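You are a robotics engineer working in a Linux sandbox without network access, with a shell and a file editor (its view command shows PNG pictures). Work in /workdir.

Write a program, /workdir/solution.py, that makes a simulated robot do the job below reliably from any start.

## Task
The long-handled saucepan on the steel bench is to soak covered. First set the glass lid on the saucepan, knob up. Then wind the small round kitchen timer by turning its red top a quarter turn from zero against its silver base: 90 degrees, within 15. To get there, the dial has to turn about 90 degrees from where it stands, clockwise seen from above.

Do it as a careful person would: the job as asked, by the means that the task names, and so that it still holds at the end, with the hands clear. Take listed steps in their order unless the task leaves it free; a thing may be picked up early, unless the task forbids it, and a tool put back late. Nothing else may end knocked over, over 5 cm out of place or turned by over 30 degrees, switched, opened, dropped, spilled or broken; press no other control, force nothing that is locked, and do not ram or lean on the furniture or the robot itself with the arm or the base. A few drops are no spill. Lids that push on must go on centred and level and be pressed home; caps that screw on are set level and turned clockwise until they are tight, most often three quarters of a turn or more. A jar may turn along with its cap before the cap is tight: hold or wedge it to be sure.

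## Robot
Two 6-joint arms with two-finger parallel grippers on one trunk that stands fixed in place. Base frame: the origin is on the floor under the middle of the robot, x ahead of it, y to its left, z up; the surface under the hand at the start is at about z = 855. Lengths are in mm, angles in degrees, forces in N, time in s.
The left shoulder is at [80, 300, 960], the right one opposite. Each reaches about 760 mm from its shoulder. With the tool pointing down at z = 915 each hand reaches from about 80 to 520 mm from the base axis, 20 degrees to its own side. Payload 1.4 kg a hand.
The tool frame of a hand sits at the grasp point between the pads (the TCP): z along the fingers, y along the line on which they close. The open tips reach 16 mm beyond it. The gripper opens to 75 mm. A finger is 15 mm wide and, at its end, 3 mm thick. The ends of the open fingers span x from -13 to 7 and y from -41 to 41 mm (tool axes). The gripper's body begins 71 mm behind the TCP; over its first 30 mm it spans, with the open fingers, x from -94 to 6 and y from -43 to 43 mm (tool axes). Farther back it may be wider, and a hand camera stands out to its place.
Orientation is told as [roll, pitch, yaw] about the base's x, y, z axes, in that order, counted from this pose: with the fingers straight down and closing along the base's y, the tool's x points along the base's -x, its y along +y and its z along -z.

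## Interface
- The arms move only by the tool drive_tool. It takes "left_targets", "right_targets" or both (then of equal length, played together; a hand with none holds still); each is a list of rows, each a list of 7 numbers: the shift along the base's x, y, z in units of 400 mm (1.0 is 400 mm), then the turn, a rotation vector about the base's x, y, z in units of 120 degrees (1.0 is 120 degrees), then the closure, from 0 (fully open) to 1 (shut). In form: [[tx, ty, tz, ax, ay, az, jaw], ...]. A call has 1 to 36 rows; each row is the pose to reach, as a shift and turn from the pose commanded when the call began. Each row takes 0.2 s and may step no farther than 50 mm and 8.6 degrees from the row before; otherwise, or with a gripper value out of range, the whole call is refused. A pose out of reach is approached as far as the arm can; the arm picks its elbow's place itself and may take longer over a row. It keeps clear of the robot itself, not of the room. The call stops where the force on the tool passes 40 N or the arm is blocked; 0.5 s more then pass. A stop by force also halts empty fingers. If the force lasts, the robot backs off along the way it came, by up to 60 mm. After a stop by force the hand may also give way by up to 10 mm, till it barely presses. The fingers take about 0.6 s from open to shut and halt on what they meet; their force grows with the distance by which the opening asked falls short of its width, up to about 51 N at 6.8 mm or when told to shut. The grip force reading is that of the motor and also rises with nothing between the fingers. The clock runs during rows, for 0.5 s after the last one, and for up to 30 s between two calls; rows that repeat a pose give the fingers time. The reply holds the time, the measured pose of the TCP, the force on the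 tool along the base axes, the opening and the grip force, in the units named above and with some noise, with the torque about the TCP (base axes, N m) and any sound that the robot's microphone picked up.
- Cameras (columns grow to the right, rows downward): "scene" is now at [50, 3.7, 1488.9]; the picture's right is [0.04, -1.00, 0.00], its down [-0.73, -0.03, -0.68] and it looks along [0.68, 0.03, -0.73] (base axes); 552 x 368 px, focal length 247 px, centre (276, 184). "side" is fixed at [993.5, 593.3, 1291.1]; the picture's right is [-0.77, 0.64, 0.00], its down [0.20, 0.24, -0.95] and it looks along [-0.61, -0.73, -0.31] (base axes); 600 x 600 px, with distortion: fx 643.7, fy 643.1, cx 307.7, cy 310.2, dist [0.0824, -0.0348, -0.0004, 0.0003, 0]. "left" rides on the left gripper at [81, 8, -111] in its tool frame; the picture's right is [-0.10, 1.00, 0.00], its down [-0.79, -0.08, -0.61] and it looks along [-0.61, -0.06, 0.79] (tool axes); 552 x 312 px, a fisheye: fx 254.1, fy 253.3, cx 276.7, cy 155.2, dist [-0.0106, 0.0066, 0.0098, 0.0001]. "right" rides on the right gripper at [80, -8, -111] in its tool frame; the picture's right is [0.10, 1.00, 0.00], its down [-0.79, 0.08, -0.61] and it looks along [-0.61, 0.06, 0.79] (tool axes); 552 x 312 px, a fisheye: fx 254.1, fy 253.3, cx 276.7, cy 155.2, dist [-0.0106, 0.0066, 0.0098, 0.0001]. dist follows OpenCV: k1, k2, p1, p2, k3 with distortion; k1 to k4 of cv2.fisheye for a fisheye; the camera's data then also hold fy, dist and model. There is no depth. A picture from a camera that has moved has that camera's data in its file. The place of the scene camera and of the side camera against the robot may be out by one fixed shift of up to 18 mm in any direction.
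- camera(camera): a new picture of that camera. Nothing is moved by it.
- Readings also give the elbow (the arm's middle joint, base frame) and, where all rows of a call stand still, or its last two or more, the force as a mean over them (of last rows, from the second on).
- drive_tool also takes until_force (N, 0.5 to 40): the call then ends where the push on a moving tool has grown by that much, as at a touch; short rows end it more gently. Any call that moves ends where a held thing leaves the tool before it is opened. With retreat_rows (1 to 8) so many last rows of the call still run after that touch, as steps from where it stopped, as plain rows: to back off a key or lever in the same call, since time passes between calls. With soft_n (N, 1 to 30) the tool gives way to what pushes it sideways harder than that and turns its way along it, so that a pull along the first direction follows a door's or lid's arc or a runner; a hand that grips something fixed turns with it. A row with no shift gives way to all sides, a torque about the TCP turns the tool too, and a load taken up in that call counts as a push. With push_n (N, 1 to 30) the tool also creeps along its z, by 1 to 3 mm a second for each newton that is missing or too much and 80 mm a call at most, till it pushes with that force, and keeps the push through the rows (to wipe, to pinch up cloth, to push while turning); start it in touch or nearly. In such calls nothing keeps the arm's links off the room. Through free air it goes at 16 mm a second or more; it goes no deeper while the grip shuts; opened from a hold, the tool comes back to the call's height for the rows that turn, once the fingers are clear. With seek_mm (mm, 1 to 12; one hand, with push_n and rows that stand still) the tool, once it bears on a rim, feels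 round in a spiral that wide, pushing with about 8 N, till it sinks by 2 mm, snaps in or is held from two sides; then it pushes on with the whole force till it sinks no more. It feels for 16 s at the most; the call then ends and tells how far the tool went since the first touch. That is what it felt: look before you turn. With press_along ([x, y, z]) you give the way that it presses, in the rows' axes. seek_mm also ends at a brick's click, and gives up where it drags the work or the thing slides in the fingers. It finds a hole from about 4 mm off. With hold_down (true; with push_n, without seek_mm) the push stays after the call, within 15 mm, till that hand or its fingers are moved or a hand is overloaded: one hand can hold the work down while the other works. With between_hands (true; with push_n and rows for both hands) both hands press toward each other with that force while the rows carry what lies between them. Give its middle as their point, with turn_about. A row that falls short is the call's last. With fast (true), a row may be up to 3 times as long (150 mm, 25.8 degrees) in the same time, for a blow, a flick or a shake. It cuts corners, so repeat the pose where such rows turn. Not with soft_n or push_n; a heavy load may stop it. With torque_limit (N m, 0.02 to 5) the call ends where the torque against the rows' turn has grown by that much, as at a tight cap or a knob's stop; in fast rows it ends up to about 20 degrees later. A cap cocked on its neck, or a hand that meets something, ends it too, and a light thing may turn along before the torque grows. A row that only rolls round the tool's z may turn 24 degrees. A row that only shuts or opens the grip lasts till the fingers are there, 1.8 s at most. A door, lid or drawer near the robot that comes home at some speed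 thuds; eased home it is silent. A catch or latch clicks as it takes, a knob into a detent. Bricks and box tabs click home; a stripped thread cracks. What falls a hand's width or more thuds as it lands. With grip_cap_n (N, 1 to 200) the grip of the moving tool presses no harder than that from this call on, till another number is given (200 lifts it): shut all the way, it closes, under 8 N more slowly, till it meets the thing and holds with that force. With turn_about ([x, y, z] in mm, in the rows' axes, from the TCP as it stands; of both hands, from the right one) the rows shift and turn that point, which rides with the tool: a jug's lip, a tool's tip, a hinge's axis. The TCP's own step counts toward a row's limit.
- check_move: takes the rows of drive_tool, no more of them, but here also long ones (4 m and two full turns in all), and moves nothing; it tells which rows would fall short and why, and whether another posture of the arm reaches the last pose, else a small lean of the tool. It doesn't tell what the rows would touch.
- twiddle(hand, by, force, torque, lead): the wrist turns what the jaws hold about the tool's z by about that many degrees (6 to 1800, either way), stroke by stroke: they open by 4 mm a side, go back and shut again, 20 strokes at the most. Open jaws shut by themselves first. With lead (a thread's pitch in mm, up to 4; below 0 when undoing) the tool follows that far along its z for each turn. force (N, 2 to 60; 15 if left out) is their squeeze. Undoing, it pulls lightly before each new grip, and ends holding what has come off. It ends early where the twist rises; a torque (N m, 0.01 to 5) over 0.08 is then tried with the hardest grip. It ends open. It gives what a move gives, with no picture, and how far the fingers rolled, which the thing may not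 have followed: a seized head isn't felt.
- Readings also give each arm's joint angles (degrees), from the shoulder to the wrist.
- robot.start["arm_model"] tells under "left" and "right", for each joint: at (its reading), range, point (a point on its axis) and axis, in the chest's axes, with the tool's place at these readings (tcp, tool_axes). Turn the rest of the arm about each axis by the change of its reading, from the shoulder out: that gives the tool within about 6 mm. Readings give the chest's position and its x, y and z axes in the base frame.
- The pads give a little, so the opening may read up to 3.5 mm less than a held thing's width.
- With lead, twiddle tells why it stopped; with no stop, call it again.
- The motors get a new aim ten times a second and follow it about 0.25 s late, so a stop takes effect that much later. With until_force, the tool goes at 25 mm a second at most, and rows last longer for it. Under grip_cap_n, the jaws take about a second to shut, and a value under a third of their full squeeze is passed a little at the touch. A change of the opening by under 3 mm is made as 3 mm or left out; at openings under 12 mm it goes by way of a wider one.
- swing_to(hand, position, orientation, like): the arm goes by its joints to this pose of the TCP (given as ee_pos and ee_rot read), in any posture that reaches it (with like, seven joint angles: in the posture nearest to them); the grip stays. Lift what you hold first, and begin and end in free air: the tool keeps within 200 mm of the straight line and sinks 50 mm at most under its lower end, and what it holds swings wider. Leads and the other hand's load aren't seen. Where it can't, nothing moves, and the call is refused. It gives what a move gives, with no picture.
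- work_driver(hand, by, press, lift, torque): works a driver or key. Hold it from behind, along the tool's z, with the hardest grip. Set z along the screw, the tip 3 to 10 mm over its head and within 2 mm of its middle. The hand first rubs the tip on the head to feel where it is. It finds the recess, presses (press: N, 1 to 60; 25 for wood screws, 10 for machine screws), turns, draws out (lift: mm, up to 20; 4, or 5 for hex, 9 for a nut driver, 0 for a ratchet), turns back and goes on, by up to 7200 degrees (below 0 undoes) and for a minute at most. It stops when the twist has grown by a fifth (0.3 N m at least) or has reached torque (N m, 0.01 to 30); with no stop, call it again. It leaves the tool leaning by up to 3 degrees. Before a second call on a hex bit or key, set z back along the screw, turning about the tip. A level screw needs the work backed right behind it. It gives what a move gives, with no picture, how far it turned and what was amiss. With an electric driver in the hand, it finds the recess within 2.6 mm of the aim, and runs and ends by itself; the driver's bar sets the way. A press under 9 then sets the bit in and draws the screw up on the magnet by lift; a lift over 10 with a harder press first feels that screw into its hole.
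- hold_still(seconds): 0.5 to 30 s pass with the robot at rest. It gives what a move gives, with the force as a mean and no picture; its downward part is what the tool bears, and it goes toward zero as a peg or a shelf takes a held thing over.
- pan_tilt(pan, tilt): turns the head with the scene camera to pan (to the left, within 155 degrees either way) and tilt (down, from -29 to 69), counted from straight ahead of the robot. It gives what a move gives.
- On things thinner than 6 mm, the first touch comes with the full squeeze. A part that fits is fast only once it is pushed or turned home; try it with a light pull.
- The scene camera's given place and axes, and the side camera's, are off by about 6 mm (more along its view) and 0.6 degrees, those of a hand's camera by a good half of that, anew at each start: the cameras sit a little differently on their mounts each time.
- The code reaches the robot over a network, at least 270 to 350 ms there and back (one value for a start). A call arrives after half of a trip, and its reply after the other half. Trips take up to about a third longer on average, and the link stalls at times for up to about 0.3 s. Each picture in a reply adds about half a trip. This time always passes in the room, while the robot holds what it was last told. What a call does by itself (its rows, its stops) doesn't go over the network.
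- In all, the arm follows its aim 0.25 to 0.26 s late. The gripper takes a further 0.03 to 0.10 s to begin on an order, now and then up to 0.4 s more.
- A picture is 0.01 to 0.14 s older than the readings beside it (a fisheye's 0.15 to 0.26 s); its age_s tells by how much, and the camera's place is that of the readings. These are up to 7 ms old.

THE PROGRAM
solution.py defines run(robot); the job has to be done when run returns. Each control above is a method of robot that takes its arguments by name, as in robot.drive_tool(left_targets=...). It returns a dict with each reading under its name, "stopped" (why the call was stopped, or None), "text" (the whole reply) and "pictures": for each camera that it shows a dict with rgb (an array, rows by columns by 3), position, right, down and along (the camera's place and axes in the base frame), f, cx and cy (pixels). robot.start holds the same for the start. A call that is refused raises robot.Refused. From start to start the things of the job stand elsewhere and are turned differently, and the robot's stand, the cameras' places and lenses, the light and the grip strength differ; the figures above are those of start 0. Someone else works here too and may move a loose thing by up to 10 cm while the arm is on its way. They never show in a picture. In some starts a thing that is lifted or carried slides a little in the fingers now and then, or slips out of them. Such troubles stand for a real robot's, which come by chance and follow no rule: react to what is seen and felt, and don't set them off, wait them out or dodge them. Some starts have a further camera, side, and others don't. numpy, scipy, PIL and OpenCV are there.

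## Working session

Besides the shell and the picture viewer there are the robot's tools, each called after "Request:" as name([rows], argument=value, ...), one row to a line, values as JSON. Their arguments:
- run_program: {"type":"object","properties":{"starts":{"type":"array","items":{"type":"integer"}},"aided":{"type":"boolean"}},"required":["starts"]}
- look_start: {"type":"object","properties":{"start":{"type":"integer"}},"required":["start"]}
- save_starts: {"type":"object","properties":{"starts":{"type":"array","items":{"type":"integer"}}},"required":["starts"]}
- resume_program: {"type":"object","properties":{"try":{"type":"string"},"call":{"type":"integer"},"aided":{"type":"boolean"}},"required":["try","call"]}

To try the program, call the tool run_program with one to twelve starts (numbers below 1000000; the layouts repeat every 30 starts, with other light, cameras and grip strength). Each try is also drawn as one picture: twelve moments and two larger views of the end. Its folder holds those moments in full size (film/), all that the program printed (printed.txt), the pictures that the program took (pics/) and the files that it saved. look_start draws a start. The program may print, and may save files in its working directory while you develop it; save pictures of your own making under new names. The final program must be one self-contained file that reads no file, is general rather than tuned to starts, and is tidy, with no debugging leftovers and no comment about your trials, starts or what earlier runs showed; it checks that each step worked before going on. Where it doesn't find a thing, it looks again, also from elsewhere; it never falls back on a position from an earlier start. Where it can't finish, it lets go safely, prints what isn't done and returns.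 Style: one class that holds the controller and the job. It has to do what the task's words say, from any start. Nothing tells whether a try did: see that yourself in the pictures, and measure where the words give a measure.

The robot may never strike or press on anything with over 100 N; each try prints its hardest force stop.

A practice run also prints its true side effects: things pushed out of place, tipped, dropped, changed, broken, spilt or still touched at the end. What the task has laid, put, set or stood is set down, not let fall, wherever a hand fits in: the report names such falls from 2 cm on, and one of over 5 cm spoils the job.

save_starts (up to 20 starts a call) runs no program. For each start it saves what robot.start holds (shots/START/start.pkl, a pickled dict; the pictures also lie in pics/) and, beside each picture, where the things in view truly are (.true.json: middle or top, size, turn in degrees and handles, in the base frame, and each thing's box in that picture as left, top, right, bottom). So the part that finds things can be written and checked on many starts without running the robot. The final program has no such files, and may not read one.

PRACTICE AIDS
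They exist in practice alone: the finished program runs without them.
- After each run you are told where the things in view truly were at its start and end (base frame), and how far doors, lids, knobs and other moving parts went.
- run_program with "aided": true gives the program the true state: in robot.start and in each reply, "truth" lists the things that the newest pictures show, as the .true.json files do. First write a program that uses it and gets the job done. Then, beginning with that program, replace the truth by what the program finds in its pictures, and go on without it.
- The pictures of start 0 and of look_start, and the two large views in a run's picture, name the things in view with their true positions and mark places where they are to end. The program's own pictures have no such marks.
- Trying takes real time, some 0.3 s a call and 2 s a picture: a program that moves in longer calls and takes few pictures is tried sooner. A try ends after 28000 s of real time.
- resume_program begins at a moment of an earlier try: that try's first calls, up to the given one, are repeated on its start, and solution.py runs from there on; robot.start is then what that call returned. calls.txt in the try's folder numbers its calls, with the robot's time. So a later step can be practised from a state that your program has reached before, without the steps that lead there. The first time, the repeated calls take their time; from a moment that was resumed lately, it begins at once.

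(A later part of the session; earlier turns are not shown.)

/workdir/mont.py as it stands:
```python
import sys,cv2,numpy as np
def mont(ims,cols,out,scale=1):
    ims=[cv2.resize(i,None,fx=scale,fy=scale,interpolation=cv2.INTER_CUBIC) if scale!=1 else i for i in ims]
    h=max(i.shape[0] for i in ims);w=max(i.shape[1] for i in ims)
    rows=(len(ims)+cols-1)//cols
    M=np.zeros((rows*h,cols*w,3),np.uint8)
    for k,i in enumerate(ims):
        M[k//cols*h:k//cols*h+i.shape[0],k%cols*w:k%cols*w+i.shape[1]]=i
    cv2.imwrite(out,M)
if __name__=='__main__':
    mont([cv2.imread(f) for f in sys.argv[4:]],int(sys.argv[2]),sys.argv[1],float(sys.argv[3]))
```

View /workdir/v/a.png

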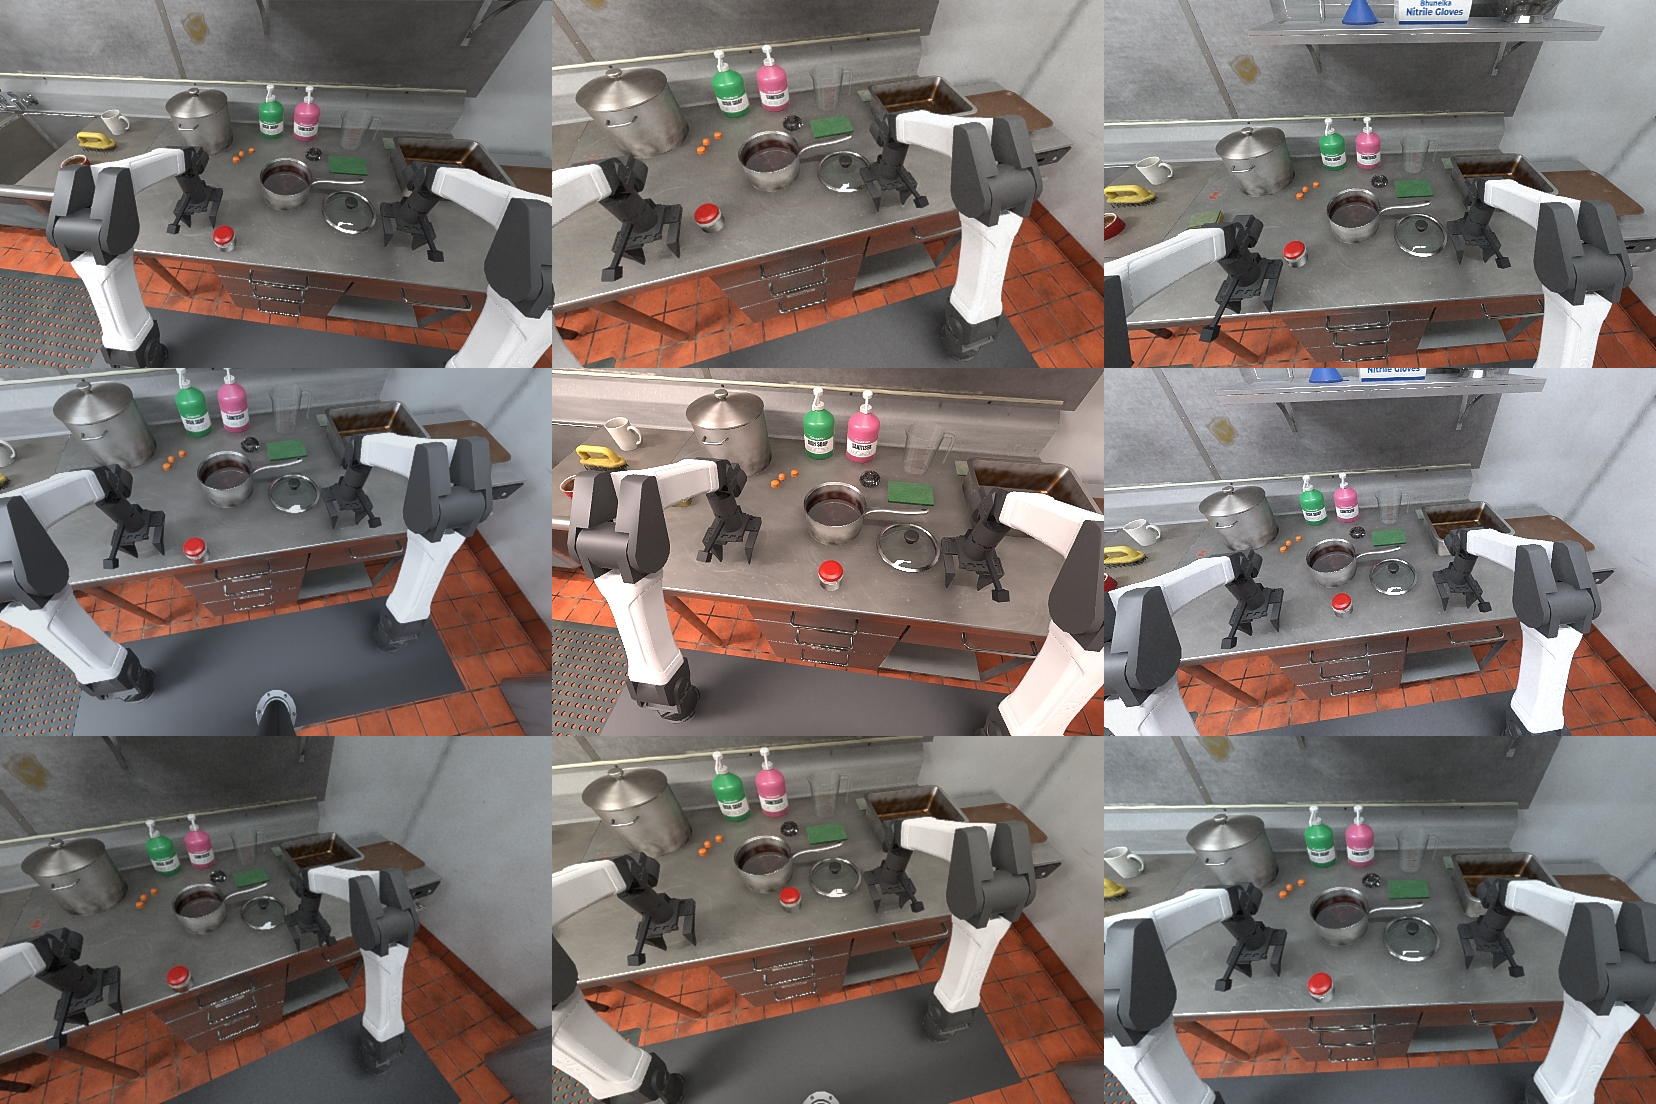

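View /workdir/v/b.png

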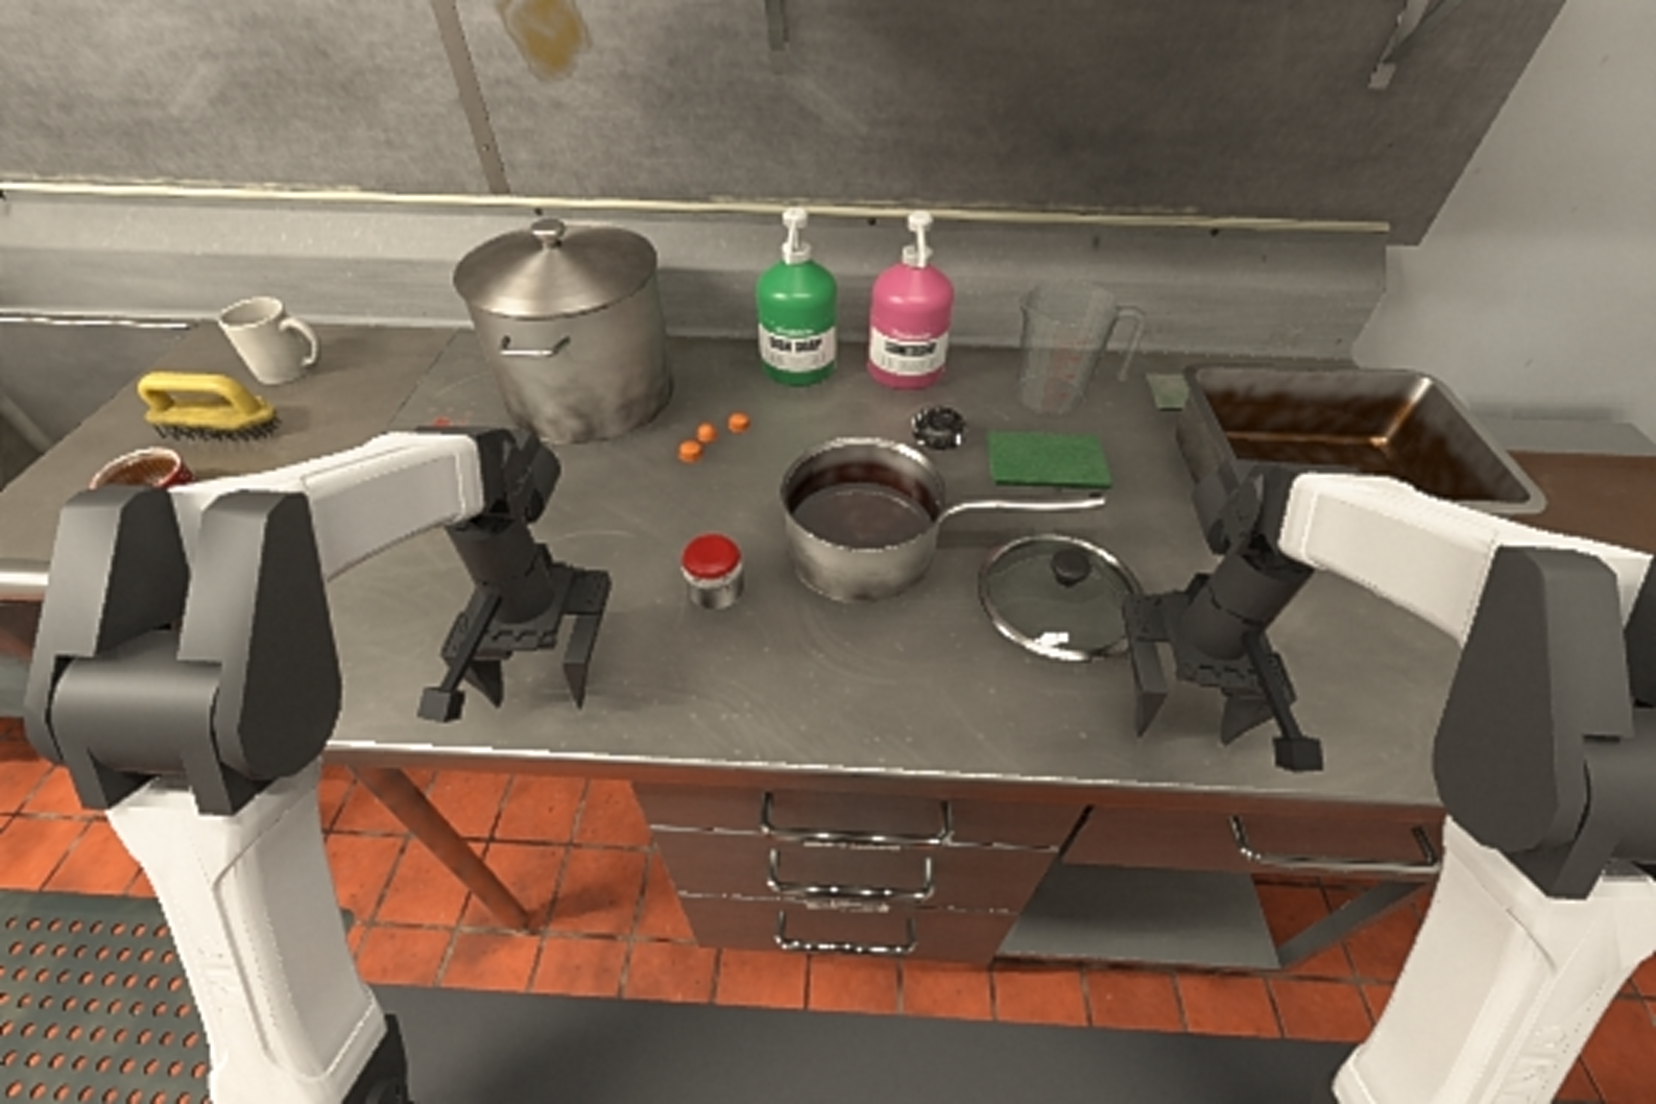

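View /workdir/v/c.png

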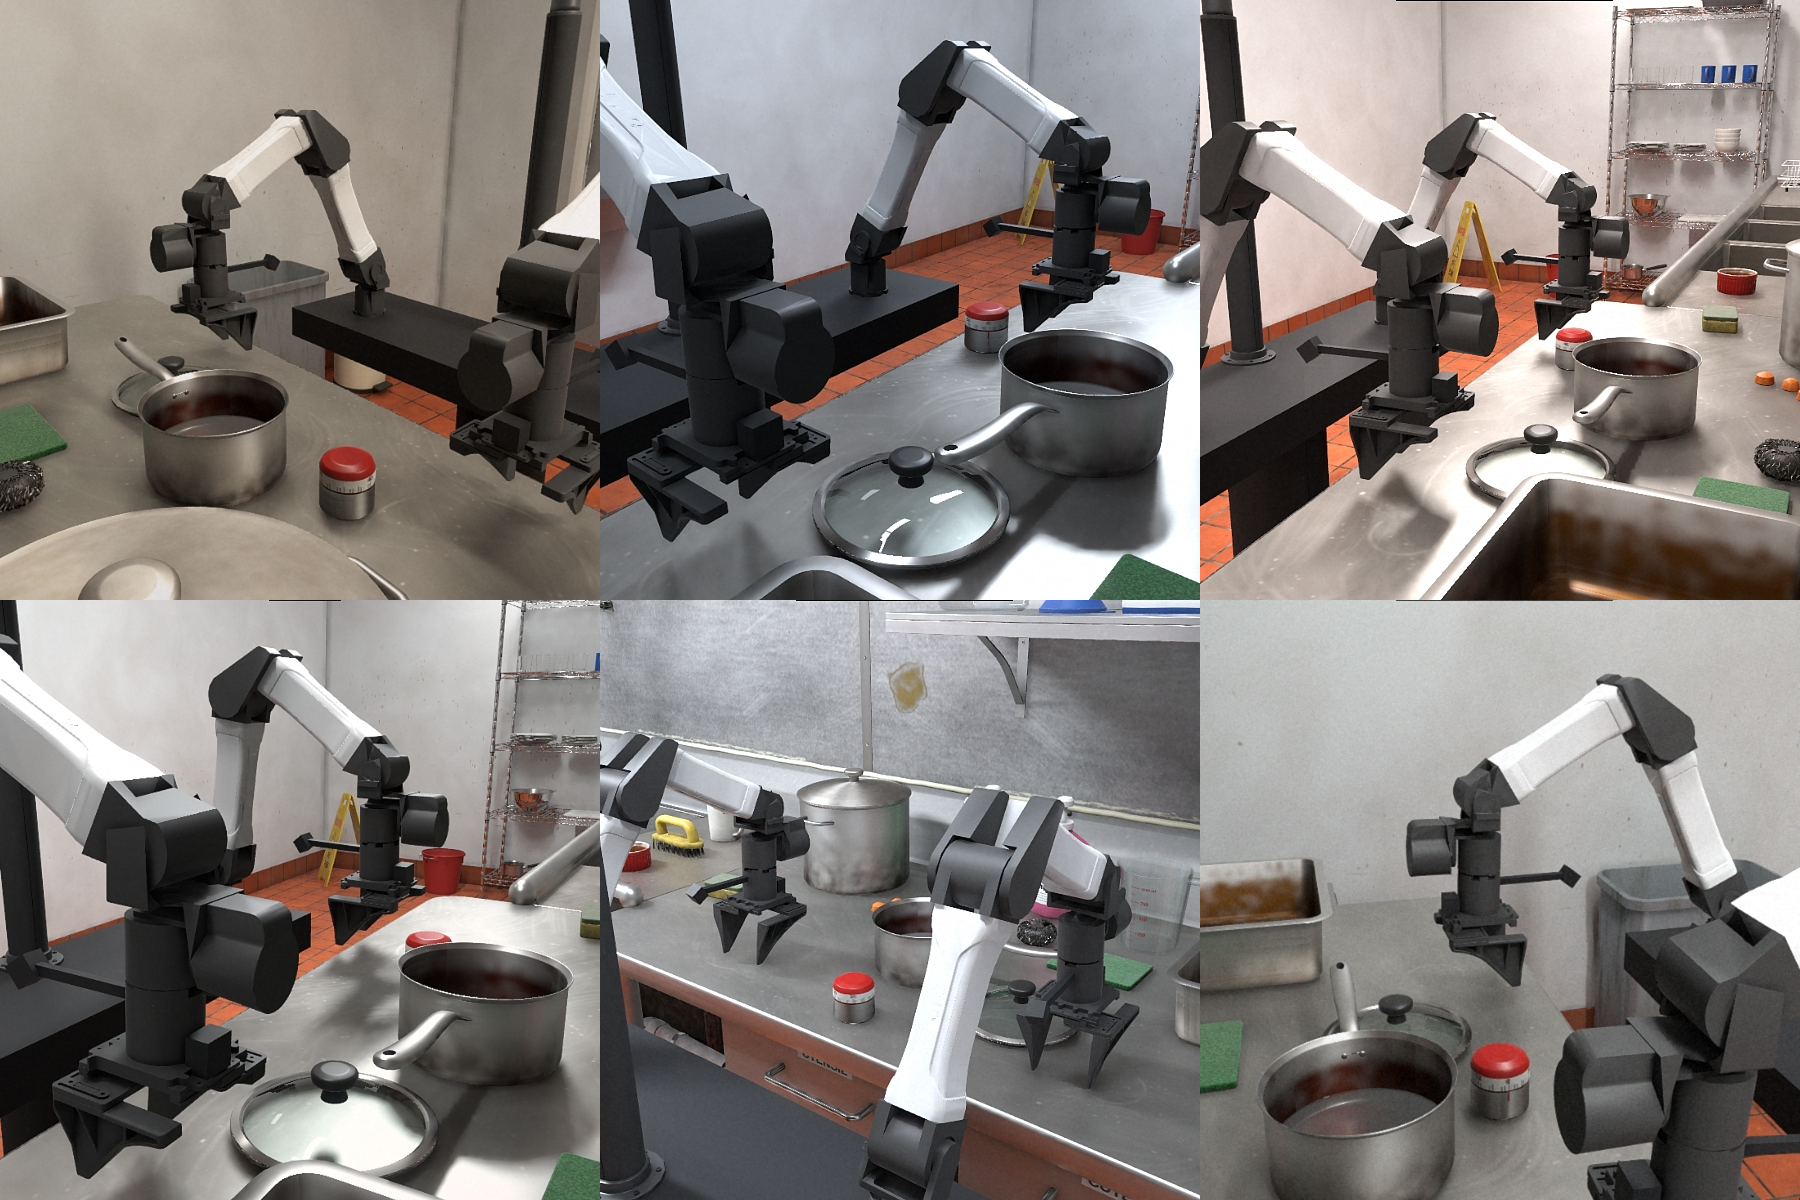

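```bash
cd /workdir; cat > kin.py <<'E'
import numpy as np
from scipy.spatial.transform import Rotation as Rot
from scipy.optimize import least_squares
R0=np.diag([-1.,1,-1])
def rot(axis,deg): return Rot.from_rotvec(np.radians(deg)*np.asarray(axis,float)).as_matrix()
def tool(yaw,lean,roll=0): return rot([0,0,1],yaw)@rot([0,1,0],-lean)@R0@rot([0,0,1],roll)
class Arm:
    def __init__(s,m,chest):
        k=[i for i,a in enumerate(m['axis']) if np.linalg.norm(a)>.5]
        s.k=k
        s.at=np.array(m['at'])[k]; s.rng=np.array(m['range'])[k]
        s.pt=np.array(m['point'])[k]+chest; s.ax=np.array(m['axis'])[k]
        s.ax/=np.linalg.norm(s.ax,axis=1)[:,None]
        s.tcp=np.array(m['tcp'])+chest; s.R=np.array(m['tool_axes']).T
    def fk(s,q):
        R=np.eye(3);t=np.zeros(3);pts=[];axs=[]
        for i in range(6):
            pts.append(R@s.pt[i]+t);axs.append(R@s.ax[i])
            r=rot(s.ax[i],q[i]-s.at[i])
            t=R@(s.pt[i]-r@s.pt[i])+t;R=R@r
        return R@s.tcp+t,R@s.R,np.array(pts),np.array(axs)
    def ik(s,p,R,q0=None):
        q=np.array(s.at if q0 is None else q0,float)
        lo=s.rng[:,0].copy();hi=s.rng[:,1].copy();lo[2]=15
        for it in range(60):
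            t,r,pts,axs=s.fk(q)
            e=np.r_[p-t,200*Rot.from_matrix(R@r.T).as_rotvec()]
            if np.linalg.norm(e)<.05:break
            J=np.r_[np.cross(axs,t-pts).T,200*axs.T]
            d=np.degrees(np.linalg.solve(J.T@J+25*np.eye(6),J.T@e))
            q=np.clip(q+d*min(1,15/np.abs(d).max()),lo,hi)
        return q,np.linalg.norm(e)
if __name__=='__main__':
    import pickle
    st=pickle.load(open('shots/0/start.pkl','rb'))
    a=Arm(st['arm_model']['right'],np.array([0,0,960.]))
    for z in (880,907,950,1000,1030):
        out=[]
        for th in (0,10,20,30,40,50,55,60,65,70,75,80,90):
            ok=[d for d in range(300,800,5) if a.ik(np.array([60+d,-300,z]),tool(0,th))[1]<1]
            out.append(f'{th}:{min(ok)}-{max(ok)}' if ok else f'{th}:-')
        print(z,' '.join(out))
E
time python3 kin.py
python3 - <<'E'
import cv2,json,sys
sys.path.insert(0,'/workdir')
from mont import mont
ims=[]
for i in range(30):
    T=json.load(open(f'/workdir/shots/{i}/pics/000_side.true.json'))['things']
    im=cv2.imread(f'/workdir/shots/{i}/pics/000_side.png')
    for t in T:
        if t['name']=='kitchen timer' and 'box' in t:
            b=t['box'];cx=(b[0]+b[2])//2;cy=b[1]
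            c=cv2.getRectSubPix(im,(100,100),(cx,cy));c=cv2.resize(c,None,fx=3,fy=3,interpolation=cv2.INTER_CUBIC)
            cv2.putText(c,f"{i} {t['yaw']}",(0,20),0,.7,(0,255,0),2);ims.append(c)
mont(ims,6,'/workdir/v/a.png')
E
```

```text
880 0:300-460 10:300-505 20:300-550 30:300-595 40:300-635 50:300-680 55:300-695 60:300-715 65:300-730 70:305-745 75:325-755 80:340-765 90:495-775
907 0:300-445 10:300-495 20:300-540 30:300-585 40:300-630 50:300-670 55:300-690 60:300-710 65:300-725 70:300-740 75:310-750 80:330-760 90:455-775
950 0:300-415 10:300-475 20:300-520 30:300-565 40:300-615 50:300-660 55:300-680 60:300-700 65:300-715 70:300-730 75:300-745 80:300-755 90:340-775
1000 0:300-355 10:300-435 20:300-490 30:300-540 40:300-590 50:300-635 55:300-660 60:300-680 65:300-700 70:300-720 75:300-735 80:300-745 90:300-765
1030 0:- 10:300-395 20:300-470 30:300-520 40:300-570 50:300-620 55:300-645 60:300-665 65:300-690 70:300-705 75:300-725 80:300-740 90:300-760
real	0m28.245s
user	0m28.291s
sys	0m0.051s
```

View /workdir/v/a.png

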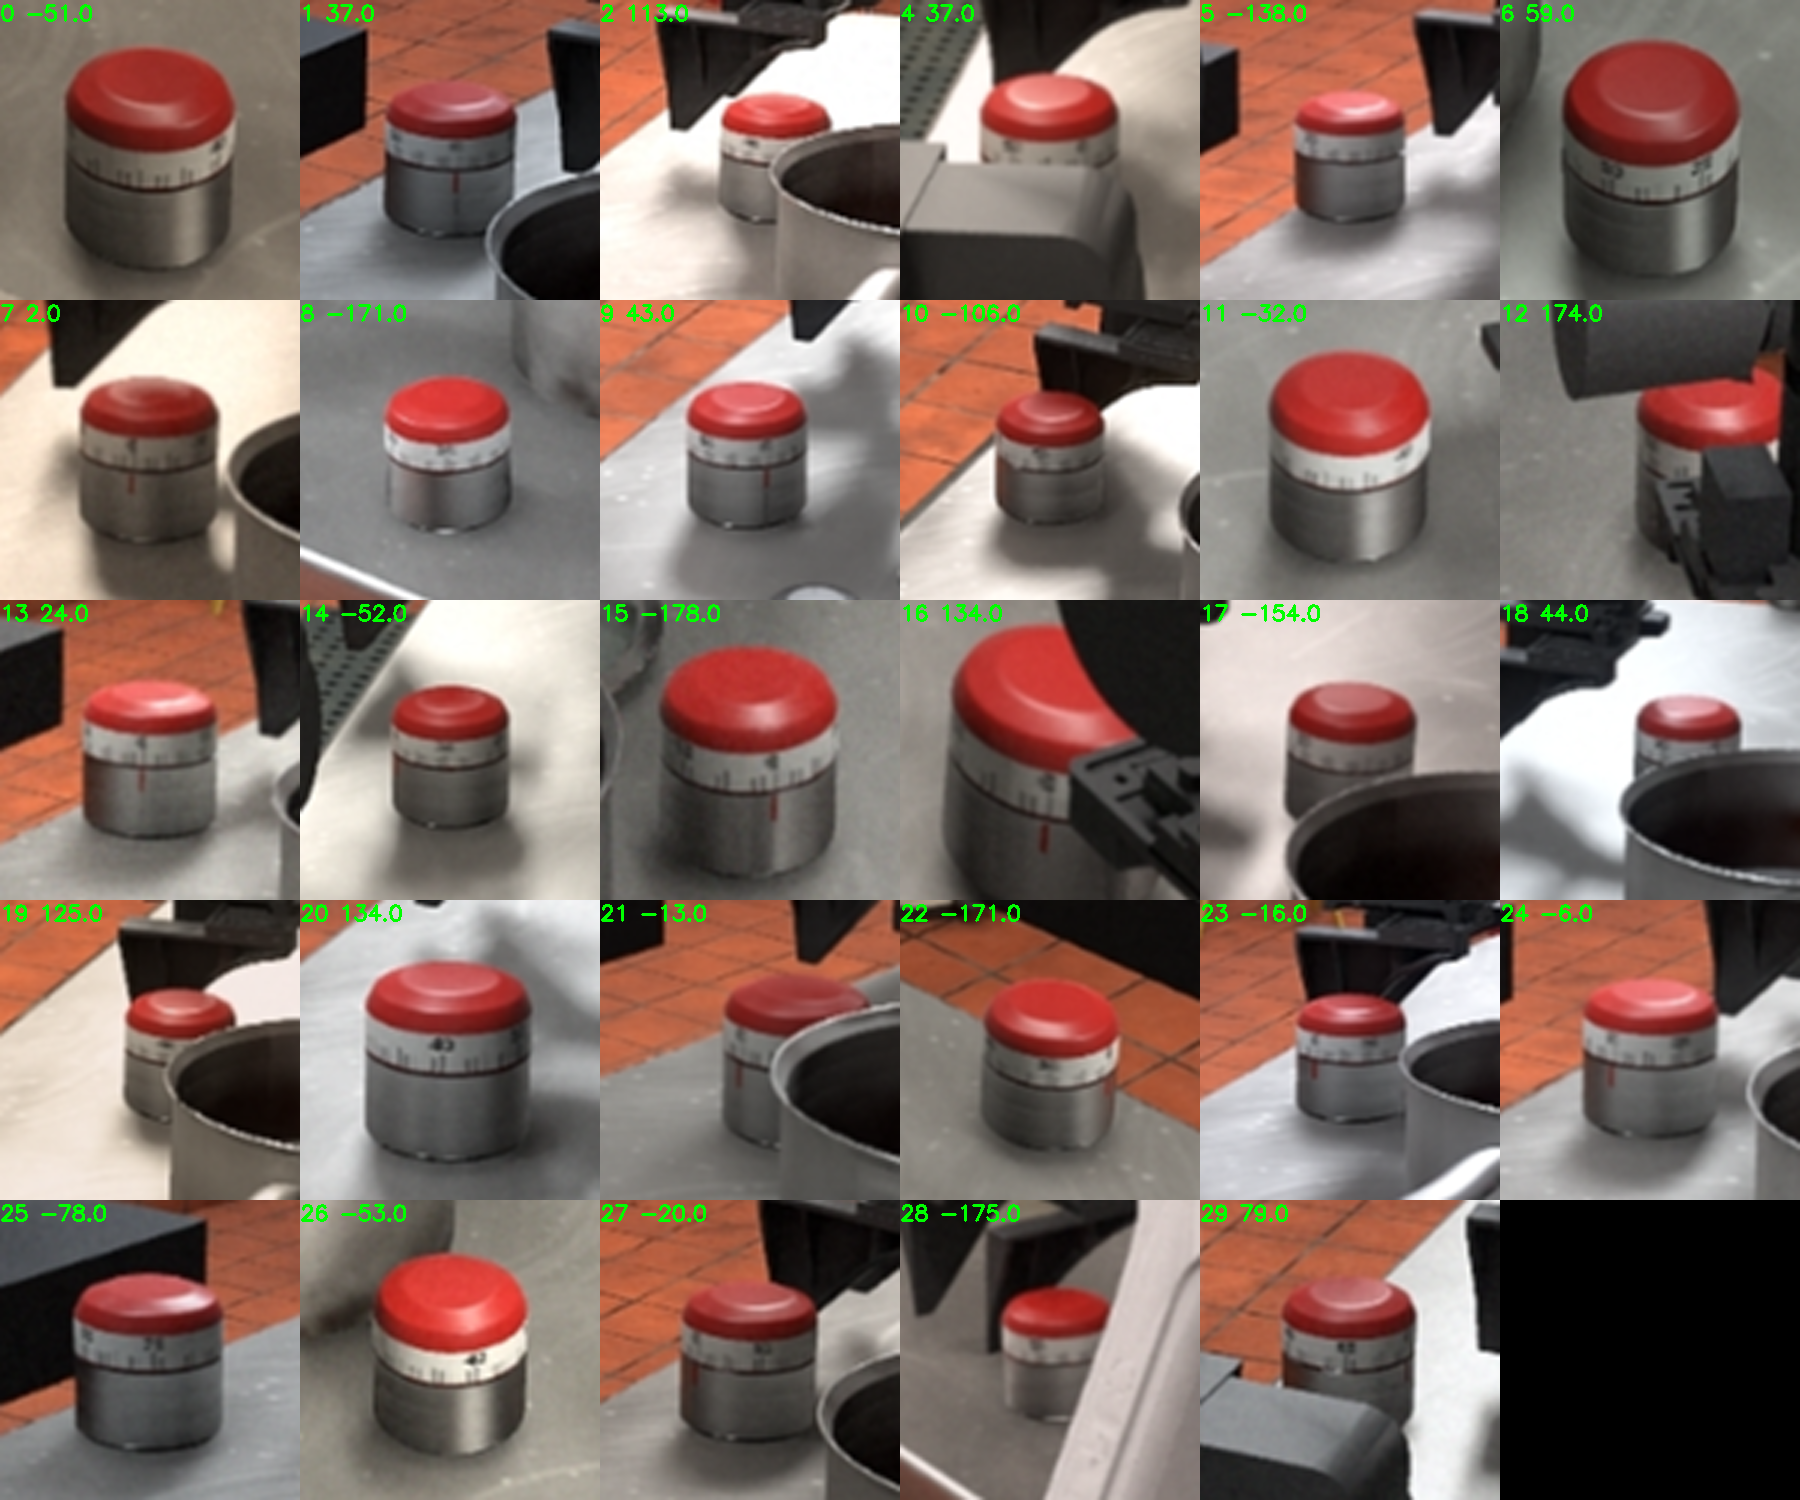

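```bash
cd /workdir; cat > exbase.py <<'E'
import numpy as np, pickle, time
from scipy.spatial.transform import Rotation as Rot
np.set_printoptions(precision=1,suppress=True,linewidth=200)
R0=np.diag([-1.,1,-1])
def rot(axis,deg): return Rot.from_rotvec(np.radians(deg)*np.asarray(axis,float)).as_matrix()
def tool(yaw,lean,roll=0): return rot([0,0,1],yaw)@rot([0,1,0],-lean)@R0@rot([0,0,1],roll)
SH={'left':np.array([60,300.]),'right':np.array([60,-300.])}
def bearing(h,p): d=np.array(p[:2])-SH[h]; return np.degrees(np.arctan2(d[1],d[0]))
class X:
    def __init__(s,robot):
        s.r=robot;s.last=dict(robot.start);s.log=[('start',{},robot.start)];s.jaw={'left':0,'right':0};s.truth={}
        s.note(robot.start)
    def note(s,o):
        for t in o.get('truth',[]) or []:
            if isinstance(t,dict): s.truth[t['name']]=t
    def call(s,n,**k):
        o=getattr(s.r,n)(**k);s.log.append((n,k,o));s.last.update(o);s.note(o);return o
    def pose(s,h): return np.array(s.last[h+'_ee_pos']),Rot.from_euler('xyz',s.last[h+'_ee_rot'],degrees=True).as_matrix()@R0
    def rel(s,h,d,w=(0,0,0),jaw=None,step=35,astep=7,hold=1,tag='',**k):
        d=np.array(d,float);w=np.array(w,float)
        if jaw is not None:s.jaw[h]=jaw
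        n=int(max(1,np.ceil(np.linalg.norm(d)/step),np.ceil(np.linalg.norm(w)/astep)))
        rows=[list(d*min(1,(i+1)/n)/400)+list(w*min(1,(i+1)/n)/120)+[s.jaw[h]] for i in range(n+hold)]
        p0=s.pose(h)[0]
        o=s.call('drive_tool',**{h+'_targets':rows},**k)
        print(len(s.log)-1,tag,h,'d',d,'w',w,'moved',s.pose(h)[0]-p0,'pos',s.last[h+'_ee_pos'],s.last[h+'_ee_rot'],'F',s.last[h+'_wrist_force'],s.last[h+'_wrist_torque'],'w',s.last[h+'_width'],s.last[h+'_finger_force'],'t',s.last['t'],o['stopped'],list(o.get('pictures',{})))
        return o
    def go(s,h,p,R=None,**k):
        p0,r0=s.pose(h)
        w=np.zeros(3) if R is None else Rot.from_matrix(R@r0.T).as_rotvec(degrees=True)
        return s.rel(h,np.array(p)-p0,w,**k)
    def cam(s,c): return s.call('camera',camera=c)
    def save(s): pickle.dump(s.log,open('log.pkl','wb'))
E
cat exbase.py > solution.py; cat >> solution.py <<'E'
def run(robot):
    x=X(robot)
    try:
        print(robot.start.get('truth'))
        o=x.rel('left',[0,0,100]);print(o['text']);print(o.keys())
        x.rel('right',[0,0,100])
        o=x.call('pan_tilt',pan=0,tilt=45);print(o['text'],o.keys())
        o=x.cam('scene');print(o['text'],o.keys())
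        lid=np.array([570,-220,907.]);tim=np.array([561,158,905.]);pan=np.array([630,0,952.])
        for h,c,views in(('right',lid,[(0,120,120),(20,60,90),(40,0,60),(40,0,30),(60,40,40)]),('left',tim,[(0,150,100),(20,70,70),(30,30,50),(45,30,40)])):
            b=bearing(h,c);u=np.array([np.cos(np.radians(b)),np.sin(np.radians(b)),0])
            for lean,back,up in views:
                p=c-u*back+[0,0,up]
                x.go(h,p,tool(b,lean));x.go(h,p,tool(b,lean));x.cam(h)
            x.cam('scene');x.cam('side')
        x.go('right',[480,-200,1030],tool(30,30));x.cam('right')
        x.go('right',[540,-50,1030],tool(28,40));x.cam('right')
        x.go('right',[630,0,1030],tool(28,62));x.cam('right');x.cam('scene');x.cam('side')
        o=x.call('check_move',right_targets=[[.5,0,0,0,0,0,0]]);print(o)
    finally: x.save()
E
```

```text
(no output)
```

Request:
run_program(starts=[0], aided=true)

```text
start 0: the program ran to its end; ended at 47 s after 44 calls; force stops 0; side effects: none; picture: runs/003_start0/film.png
truly, at the start (base frame, mm): saucepan lid middle [570.0, -220.0, 884.0], turned -90.0 degrees; saucepan middle [630.0, -83.0, 904.0], turned -90.0 degrees; dial middle [561.0, 158.0, 903.0], turned to 0.0 degrees (shut 0.0, open 355.0); kitchen timer middle [561.0, 158.0, 872.0], turned -51.0 degrees; cutlery drawer middle [564.0, -475.0, 680.0], slid to 0.0 (shut 0.0, open 400.0); sponge middle [670.0, 530.0, 871.0]; utensil drawer middle [569.0, -5.0, 704.0], slid to 0.0 (shut 0.0, open 400.0); carrot end middle [785.0, 225.0, 863.0], turned -10.0 degrees; scouring pad middle [800.0, -240.0, 860.0], turned -90.0 degrees; carrot end middle [825.0, 210.0, 863.0], turned -90.0 degrees; steam pan middle [760.0, -560.0, 905.0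], turned -90.0 degrees
truly, at the end (base frame, mm): saucepan lid middle [570.0, -220.0, 884.0], turned -90.0 degrees; saucepan middle [630.0, -83.0, 904.0], turned -90.0 degrees; dial middle [561.0, 158.0, 903.0], turned to 0.0 degrees (shut 0.0, open 355.0); kitchen timer middle [561.0, 158.0, 872.0], turned -51.0 degrees; carrot end middle [785.0, 225.0, 863.0], turned -10.0 degrees; steel scourer middle [840.0, -100.0, 872.0], turned -90.0 degrees; utensil drawer middle [569.0, -5.0, 704.0], slid to 0.0 (shut 0.0, open 400.0); carrot end middle [825.0, 210.0, 863.0], turned -90.0 degrees; carrot end middle [850.0, 170.0, 863.0], turned -50.0 degrees; scouring pad middle [800.0, -240.0, 860.0], turned -90.0 degrees; sanitiser pump middle [981.0, -60.0, 1074.0], slid to -0.0 (shut 0.0, open 20.0); dish soap pump middle [981.0, 100.0, 1074.0], slid to -0.0 (shut 0.0, open 20.0); sanitiser bottle middle [1000.0, -60.0, 947.0], turned -90.0 degrees; sponge middle [670.0, 530.0, 871.0]; dish soap bottle middle [1000.0, 100.0, 947.0], turned -90.0 degrees; measuring jug middle [950.0, -280.0, 927.0], turned -90.0 degrees
truly, parts that move: dial turns from 0 (shut) to 355 (open) degrees: 0 at the start, 0 to 0 on the way, 0 at the end; cutlery drawer slides from 0 (shut) to 400 (open) mm: 0 at the start, 0 to 0 on the way, 0 at the end; utensil drawer slides from 0 (shut) to 400 (open) mm: 0 at the start, 0 to 0 on the way, 0 at the end; sanitiser pump slides from 0 (shut) to 20 (open) mm: -0 at the start, -0 to -0 on the way, -0 at the end; dish soap pump slides from 0 (shut) to 20 (open) mm: -0 at the start, -0 to -0 on the way, -0 at the end
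, 'tilt': 0, 'foot_top_z': [855.0, 913.0], 'handles': [[570.0, -220.0, 907.0]]}, {'name': 'saucepan', 'centre': [630.0, -83.0, 904.0], 'size': [344.0, 178.0, 97.0], 'yaw': -90.0, 'tilt': 0, 'foot_top_z': [855.0, 952.0], 'handles': [[630.0, -193.0, 940.0]]}, {'name': 'dial', 'centre': [561.0, 158.0, 903.0], 'moves': 'turns', 'axis': [0.0, 0.0, -1.0], 'pivot': [561.0, 158.0, 894.0], 'now': 0.0, 'shut_open': [0.0, 355.0]}, {'name': 'kitchen timer', 'centre': [561.0, 158.0, 872.0], 'size': [62.0, 62.0, 34.0], 'yaw': -51.0, 'tilt': 0, 'foot_top_z': [855.0, 889.0]}, {'name': 'carrot end', 'centre': [785.0, 225.0, 863.0], 'size': [31.0, 31.0, 17.0], 'yaw': -10.0, 'tilt': 0, 'foot_top_z': [855.0, 872.0]}, {'name': 'steel scourer', 'centre': [840.0, -100.0, 872.0], 'size': [74.0, 74.0, 35.0], 'yaw': -90.0, 'tilt': 0, 'foot_top_z': [855.0, 890.0]}, {'name': 'utensil drawer', 'centre': [569.0, -5.0, 704.0], 'handles': [[330.0, -5.0, 760.0]], 'moves': 'slides', 'axis': [-1.0, 0.0, 0.0], 'now': 0.0, 'shut_open': [0.0, 400.0]}, {'name': 'carrot end', 'centre': [825.0, 210.0, 863.0], 'size': [27.0, 27.0, 17.0], 'yaw': -90.0, 'tilt': 0, 'foot_top_z': [855.0, 872.0]}, {'name': 'carrot end', 'centre': [850.0, 170.0, 863.0], 'size': [29.0, 29.0, 17.0], 'yaw': -50.0, 'tilt': 0, 'foot_top_z': [855.0, 872.0]}, {'name': 'scouring pad', 'centre': [800.0, -240.0, 860.0], 'size': [150.0, 100.0, 9.0], 'yaw': -90.0, 'tilt': 0, 'foot_top_z': [855.0, 864.0]}, {'name': 'sanitiser pump', 'centre': [981.0, -60.0, 1074.0], 'handles': [[1000.0, -60.0, 1085.0]], 'moves': 'slides', 'axis': [0.0, 0.0, -1.0], 'now': -0.0, 'shut_open': [0.0, 20.0]}, {'name': 'dish soap pump', 'centre': [981.0, 100.0, 1074.0], 'handles': [[1000.0, 100.0, 1085.0]], 'moves': 'slides', 'axis': [0.0, 0.0, -1.0], 'now': -0.0, 'shut_open':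 [0.0, 20.0]}, {'name': 'sanitiser bottle', 'centre': [1000.0, -60.0, 947.0], 'size': [112.0, 112.0, 184.0], 'yaw': -90.0, 'tilt': 0, 'foot_top_z': [855.0, 1039.0]}, {'name': 'sponge', 'centre': [670.0, 530.0, 871.0], 'corners': [[707.0, 491.0, 858.0], [692.0, 579.0, 858.0], [633.0, 569.0, 858.0], [648.0, 481.0, 872.0]], 'top_z': 887.0}, {'name': 'dish soap bottle', 'centre': [1000.0, 100.0, 947.0], 'size': [112.0, 112.0, 184.0], 'yaw': -90.0, 'tilt': 0, 'foot_top_z': [855.0, 1039.0]}, {'name': 'measuring jug', 'centre': [950.0, -280.0, 927.0], 'size': [173.0, 120.0, 145.0], 'yaw': -90.0, 'tilt': 0, 'foot_top_z': [855.0, 1000.0], 'handles': [[950.0, -360.0, 935.0]]}], 'pictures': {}}
```

```bash
cd /workdir; ls runs/003_start0 runs/003_start0/*/; cut -c1-330 runs/003_start0/printed.txt; head -20 runs/003_start0/calls.txt | cut -c1-200
```

```text
runs/003_start0:
calls.txt
film
film.png
log.pkl
pics
printed.txt
solution.py

runs/003_start0/film/:
00_0s.png
01_5s.png
02_10s.png
03_15s.png
04_20s.png
05_23s.png
06_28s.png
07_33s.png
08_37s.png
09_43s.png
10_46s.png
11_47s.png

runs/003_start0/pics/:
000_left.json
000_left.png
000_right.json
000_right.png
000_scene.json
000_scene.png
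000_side.json
000_side.png
004_scene.json
004_scene.png
007_right.json
007_right.png
011_right.json
011_right.png
015_right.json
015_right.png
018_right.json
018_right.png
022_right.json
022_right.png
023_scene.json
023_scene.png
024_side.json
024_side.png
027_left.json
027_left.png
031_left.json
031_left.png
034_left.json
034_left.png
038_left.json
038_left.png
039_scene.json
039_scene.png
040_side.json
040_side.png
042_right.json
042_right.png
045_right.json
045_right.png
047_right.json
047_right.png
048_scene.json
048_scene.png
049_side.json
049_side.png
[{'name': 'saucepan lid', 'centre': [570.0, -220.0, 884.0], 'size': [180.0, 180.0, 58.0], 'yaw': -90.0, 'tilt': 0, 'foot_top_z': [855.0, 913.0], 'handles': [[570.0, -220.0, 907.0]]}, {'name': 'saucepan', 'centre': [630.0, -83.0, 904.0], 'size': [344.0, 178.0, 97.0], 'yaw': -90.0, 'tilt': 0, 'foot_top_z': [855.0, 952.0], 'handles
1  left d [  0.   0. 100.] w [0. 0. 0.] moved [-1.4  0.4 94.7] pos [396.5, 299.3, 979.8] [-0.3, 0.7, -0.3] F [-1.0, -0.5, -2.9] [0.01, -0.05, 0.02] w 75.1 0.1 t 1.5 None []
t: 1.5
left_ee_pos: [396.5, 299.3, 979.8]
left_ee_rot: [-0.3, 0.7, -0.3]
left_wrist_force: [-1.0, -0.5, -2.9]
left_wrist_torque: [0.01, -0.05, 0.02]
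left_width: 75.1
left_finger_force: 0.1
left_joint angles: [0.0, 25.1, 0.0, 74.1, 81.5, 89.7, -0.3]
left_elbow: [191.9, 299.9, 1199.0]
right_ee_pos: [397.2, -300.5, 885.0]
right_ee_rot: [0.5, 0.0, 0.1]
right_wrist_force: [0.2, 0.1, 0.4]
right_wrist_torque: [0.01, 0.02, 0.02]
right_width: 75.1
right_finger_force: 0.0
right_joint angles: [-0.3, 26.7, 0.0, 93.3, 60.0, 89.5, -0.4]
right_elbow: [199.1, -301.1, 1196.0]
left joints allow a turn about the tool's z of: [120.0, -120.0]
chest position: [-0.0, 0.1, 960.0]
chest axes: [[1.0, 0.0, 0.0], [0.0, 1.0, 0.0], [0.0, 0.0, 1.0]]
head pan, tilt: [2.2, 46.9]
dict_keys(['stopped', 'text', 't', 'left_ee_pos', 'left_ee_rot', 'left_wrist_force', 'left_wrist_torque', 'left_width', 'left_finger_force', 'left_joint angles', 'left_elbow', 'right_ee_pos', 'right_ee_rot', 'right_wrist_force', 'right_wrist_torque', 'right_width', 'right_finger_force', 'right_joint angles', 'right_elbow', "left
2  right d [  0.   0. 100.] w [0. 0. 0.] moved [-0.5  0.2 94.4] pos [396.7, -300.3, 979.4] [0.5, 0.8, 0.1] F [3.0, 0.7, 0.3] [-0.03, -0.02, 0.0] w 75.1 0.1 t 3.2 None []
t: 4.6
left_ee_pos: [396.6, 299.3, 980.0]
left_ee_rot: [-0.3, 0.6, -0.3]
left_wrist_force: [-0.6, -0.2, -1.6]
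left_wrist_torque: [0.0, -0.02, 0.03]
left_width: 75.1
left_finger_force: 0.1
left_joint angles: [0.0, 25.1, 0.0, 74.0, 81.5, 89.7, -0.3]
left_elbow: [191.9, 299.9, 1199.0]
right_ee_pos: [397.0, -300.9, 979.3]
right_ee_rot: [0.5, 0.7, 0.0]
right_wrist_force: [0.3, -0.6, -1.5]
right_wrist_torque: [-0.01, -0.02, -0.02]
right_width: 75.1
right_finger_force: 0.1
right_joint angles: [-0.3, 25.2, 0.0, 73.9, 81.6, 89.5, -0.4]
right_elbow: [193.1, -301.1, 1199.0]
chest position: [-0.0, 0.1, 960.0]
chest axes: [[1.0, 0.0, 0.0], [0.0, 1.0, 0.0], [0.0, 0.0, 1.0]]
head pan, tilt: [0.0, 44.9] dict_keys(['stopped', 'text', 't', 'left_ee_pos', 'left_ee_rot', 'left_wrist_force', 'left_wrist_torque', 'left_width', 'left_finger_force', 'left_joint angles', 'left_elbow', 'right_ee_pos', 'right_ee_rot', 'right_wrist_force', 'right_wrist_torque', 'right_width', 'right_finger_force', 'right_joint a
taken dict_keys(['stopped', 'text', 'taken', 'truth', 'pictures'])
5  right d [54.4 62.3 47.7] w [-0.4 -0.7  8.9] moved [18.8 21.4 22.2] pos [415.8, -279.5, 1001.5] [0.5, -0.6, 3.2] F [-7.9, -1.2, -4.1] [-0.02, 0.0, 0.07] w 75.1 0.1 t 6.5 None []
6  right d [35.6 40.9 25.5] w [-0.6  0.5  5.7] moved [1.6 2.2 0.6] pos [417.4, -277.3, 1002.1] [0.5, -0.9, 3.6] F [-4.4, -0.2, -1.9] [-0.02, -0.02, 0.0] w 75.1 0.0 t 7.6 None []
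8  right d [93.3 48.  -5.1] w [  1.6 -19.    5.2] moved [91.5 49.4 -3.3] pos [508.9, -227.9, 998.8] [0.1, -19.6, 8.7] F [-6.6, -1.6, -2.3] [0.02, 0.05, -0.01] w 75.1 0.0 t 10.1 None []
9  right d [ 1.8 -1.4 -1.8] w [-0.  -0.4  0.2] moved [ 4.2 -0.4 -2.6] pos [513.1, -228.3, 996.2] [-0.1, -20.4, 9.0] F [2.3, 1.6, 1.9] [0.01, 0.07, -0.04] w 75.1 0.1 t 11.6 None []
11  right d [ 56.9   8.3 -29.2] w [  3.1 -19.3  -0. ] moved [ 57.7   8.3 -34.9] pos [570.8, -220.0, 961.3] [-0.2, -39.3, 9.0] F [5.4, 0.7, 0.7] [-0.01, 0.06, 0.05] w 75.1 0.1 t 13.8 None []
12  right d [-0.8  0.   5.7] w [ 0.3 -0.7  0. ] moved [-0.8  0.1  4.5] pos [570.0, -219.9, 965.8] [-0.1, -39.9, 9.0] F [6.2, 1.2, 0.6] [0.0, 0.04, 0.0] w 75.1 0.1 t 15.1 None []
14  right d [  0.   -0.1 -28.8] w [ 0.1 -0.1 -0. ] moved [ -0.4  -0.1 -22.3] pos [569.6, -220.0, 943.5] [-0.1, -40.5, 8.9] F [2.4, 0.6, 1.1] [-0.02, 0.03, -0.05] w 75.1 0.1 t 17.0 None []
15  right d [ 0.4  0.  -6.5] w [-0.   0.5  0.1] moved [-1.2  0.  -4.3] pos [568.4, -220.0, 939.2] [-0.1, -40.3, 9.0] F [-3.2, -0.8, -0.5] [-0.04, 0.02, -0.03] w 75.1 0.0 t 18.3 None []
17  right d [-37.9  -6.2   7.8] w [  3.1 -19.4  -0. ] moved [-36.1  -6.2   1.3] pos [532.3, -226.2, 940.5] [0.2, -59.3, 8.9] F [4.6, 2.7, -0.1] [-0.02, 0.07, -0.05] w 75.1 0.0 t 20.5 None []
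18  right d [-1.8  0.   6.5] w [ 0.  -0.7 -0.2] moved [-1.9 -0.3  6.6] pos [530.4, -226.5, 947.1] [0.1, -60.2, 9.0] F [0.3, 0.4, -0.3] [0.04, 0.04, -0.04] w 75.1 0.0 t 21.7 None []
22  left d [  19.6 -100.3   24.1] w [  0.2  -0.4 -15.5] moved [ 12.9 -70.9  20.6] pos [410.0, 228.3, 1001.5] [-0.3, -0.8, -11.4] F [-5.8, 2.1, -3.2] [-0.02, -0.05, -0.08] w 75.1 0.0 t 24.8 None []
23  left d [  6.7 -29.4   3.5] w [ 0.5  0.7 -4.4] moved [-0.2 -4.1  0.2] pos [409.8, 224.2, 1001.7] [-0.2, -0.9, -12.0] F [-4.1, 1.3, -1.3] [-0.02, 0.0, -0.06] w 75.1 0.0 t 25.8 None []
25  left d [ 83.9 -47.1 -26.7] w [ -4.4 -18.6  -3.8] moved [ 84.8 -46.9 -24.7] pos [494.6, 177.3, 977.0] [0.0, -20.0, -15.6] F [0.5, -0.5, 1.2] [0.0, 0.04, 0.07] w 75.1 0.0 t 27.9 None []
26  left d [-0.9 -0.2 -2. ] w [ 0.   0.  -0.2] moved [ 0.4 -0.4 -1.8] pos [495.0, 176.9, 975.2] [0.0, -20.0, -15.6] F [0.3, -0.5, 1.1] [-0.01, 0.05, 0.04] w 75.1 0.0 t 29.3 None []
28  left d [ 37.1 -10.7 -20.2] w [-2.7 -9.6 -0.2] moved [ 36.4 -10.7 -30. ] pos [531.4, 166.2, 945.2] [0.1, -29.0, -16.0] F [0.3, -0.4, -0.6] [0.0, 0.01, 0.0] w 75.1 0.0 t 31.4 None []
29  left d [ 0.7 -0.   9.8] w [-0.4 -0.9  0.1] moved [ 0.1 -0.1  6.5] pos [531.5, 166.1, 951.7] [0.1, -29.6, -15.9] F [-0.7, 0.0, -2.7] [-0.01, -0.07, -0.02] w 75.1 0.1 t 32.6 None []
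31  left d [ 0.6  0.1 -6.7] w [ -4.3 -14.8   0. ] moved [ 2.  -0.5 -1.5] pos [533.5, 165.6, 950.2] [0.4, -45.5, -16.2] F [4.4, -0.9, 1.1] [0.02, 0.05, 0.03] w 75.1 0.0 t 34.9 None []
32  left d [-1.4  0.6 -5.2] w [-0.1  0.6  0.1] moved [-1.1  0.6 -2.5] pos [532.4, 166.2, 947.7] [0.2, -45.4, -15.9] F [2.8, -0.3, 0.3] [0.06, 0.02, -0.01] w 75.1 0.0 t 36.2 None []
36  right d [-50.   26.3  82.9] w [-10.2  28.6  20.4] moved [-50.3  23.5  87.5] pos [479.7, -202.8, 1034.6] [-0.6, -30.7, 29.8] F [-2.7, -1.1, -1.9] [0.0, -0.06, -0.07] w 75.1 0.0 t 40.1 None []
38  right d [ 60.3 152.8  -4.6] w [ 4.9 -7.9 -1.4] moved [ 59.  153.1  -3.3] pos [538.7, -49.7, 1031.3] [0.6, -39.9, 28.5] F [-5.7, -3.2, -2.3] [0.02, 0.01, 0.05] w 75.1 0.1 t 42.7 None []
40  right d [91.3 49.7 -1.3] w [ 10.1 -19.6  -1. ] moved [91.1 48.3 -1. ] pos [629.8, -1.4, 1030.3] [-0.4, -61.5, 28.0] F [-7.0, -2.7, -1.9] [-0.02, 0.08, 0.01] w 75.1 0.1 t 45.0 None []
{'stopped': None, 'text': 'right hand would fall short: row 1 (row 1: the arm is stretched; short by 164.0 mm and 0.0 degrees; no clear posture reaches the last pose from here)', 'right hand would fall short': 'row 1 (row 1: the arm is stretched; short by 164.0 mm and 0.0 degrees; no clear posture reaches the last pose from here
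1 1.5 s drive_tool
2 3.2 s drive_tool
3 4.6 s pan_tilt
4 5.0 s camera
5 6.5 s drive_tool
6 7.6 s drive_tool
7 8.1 s camera
8 10.1 s drive_tool
9 11.6 s drive_tool
10 12.0 s camera
11 13.8 s drive_tool
12 15.1 s drive_tool
13 15.5 s camera
14 17.0 s drive_tool
15 18.3 s drive_tool
16 18.6 s camera
17 20.5 s drive_tool
18 21.7 s drive_tool
19 22.0 s camera
20 22.5 s camera
```

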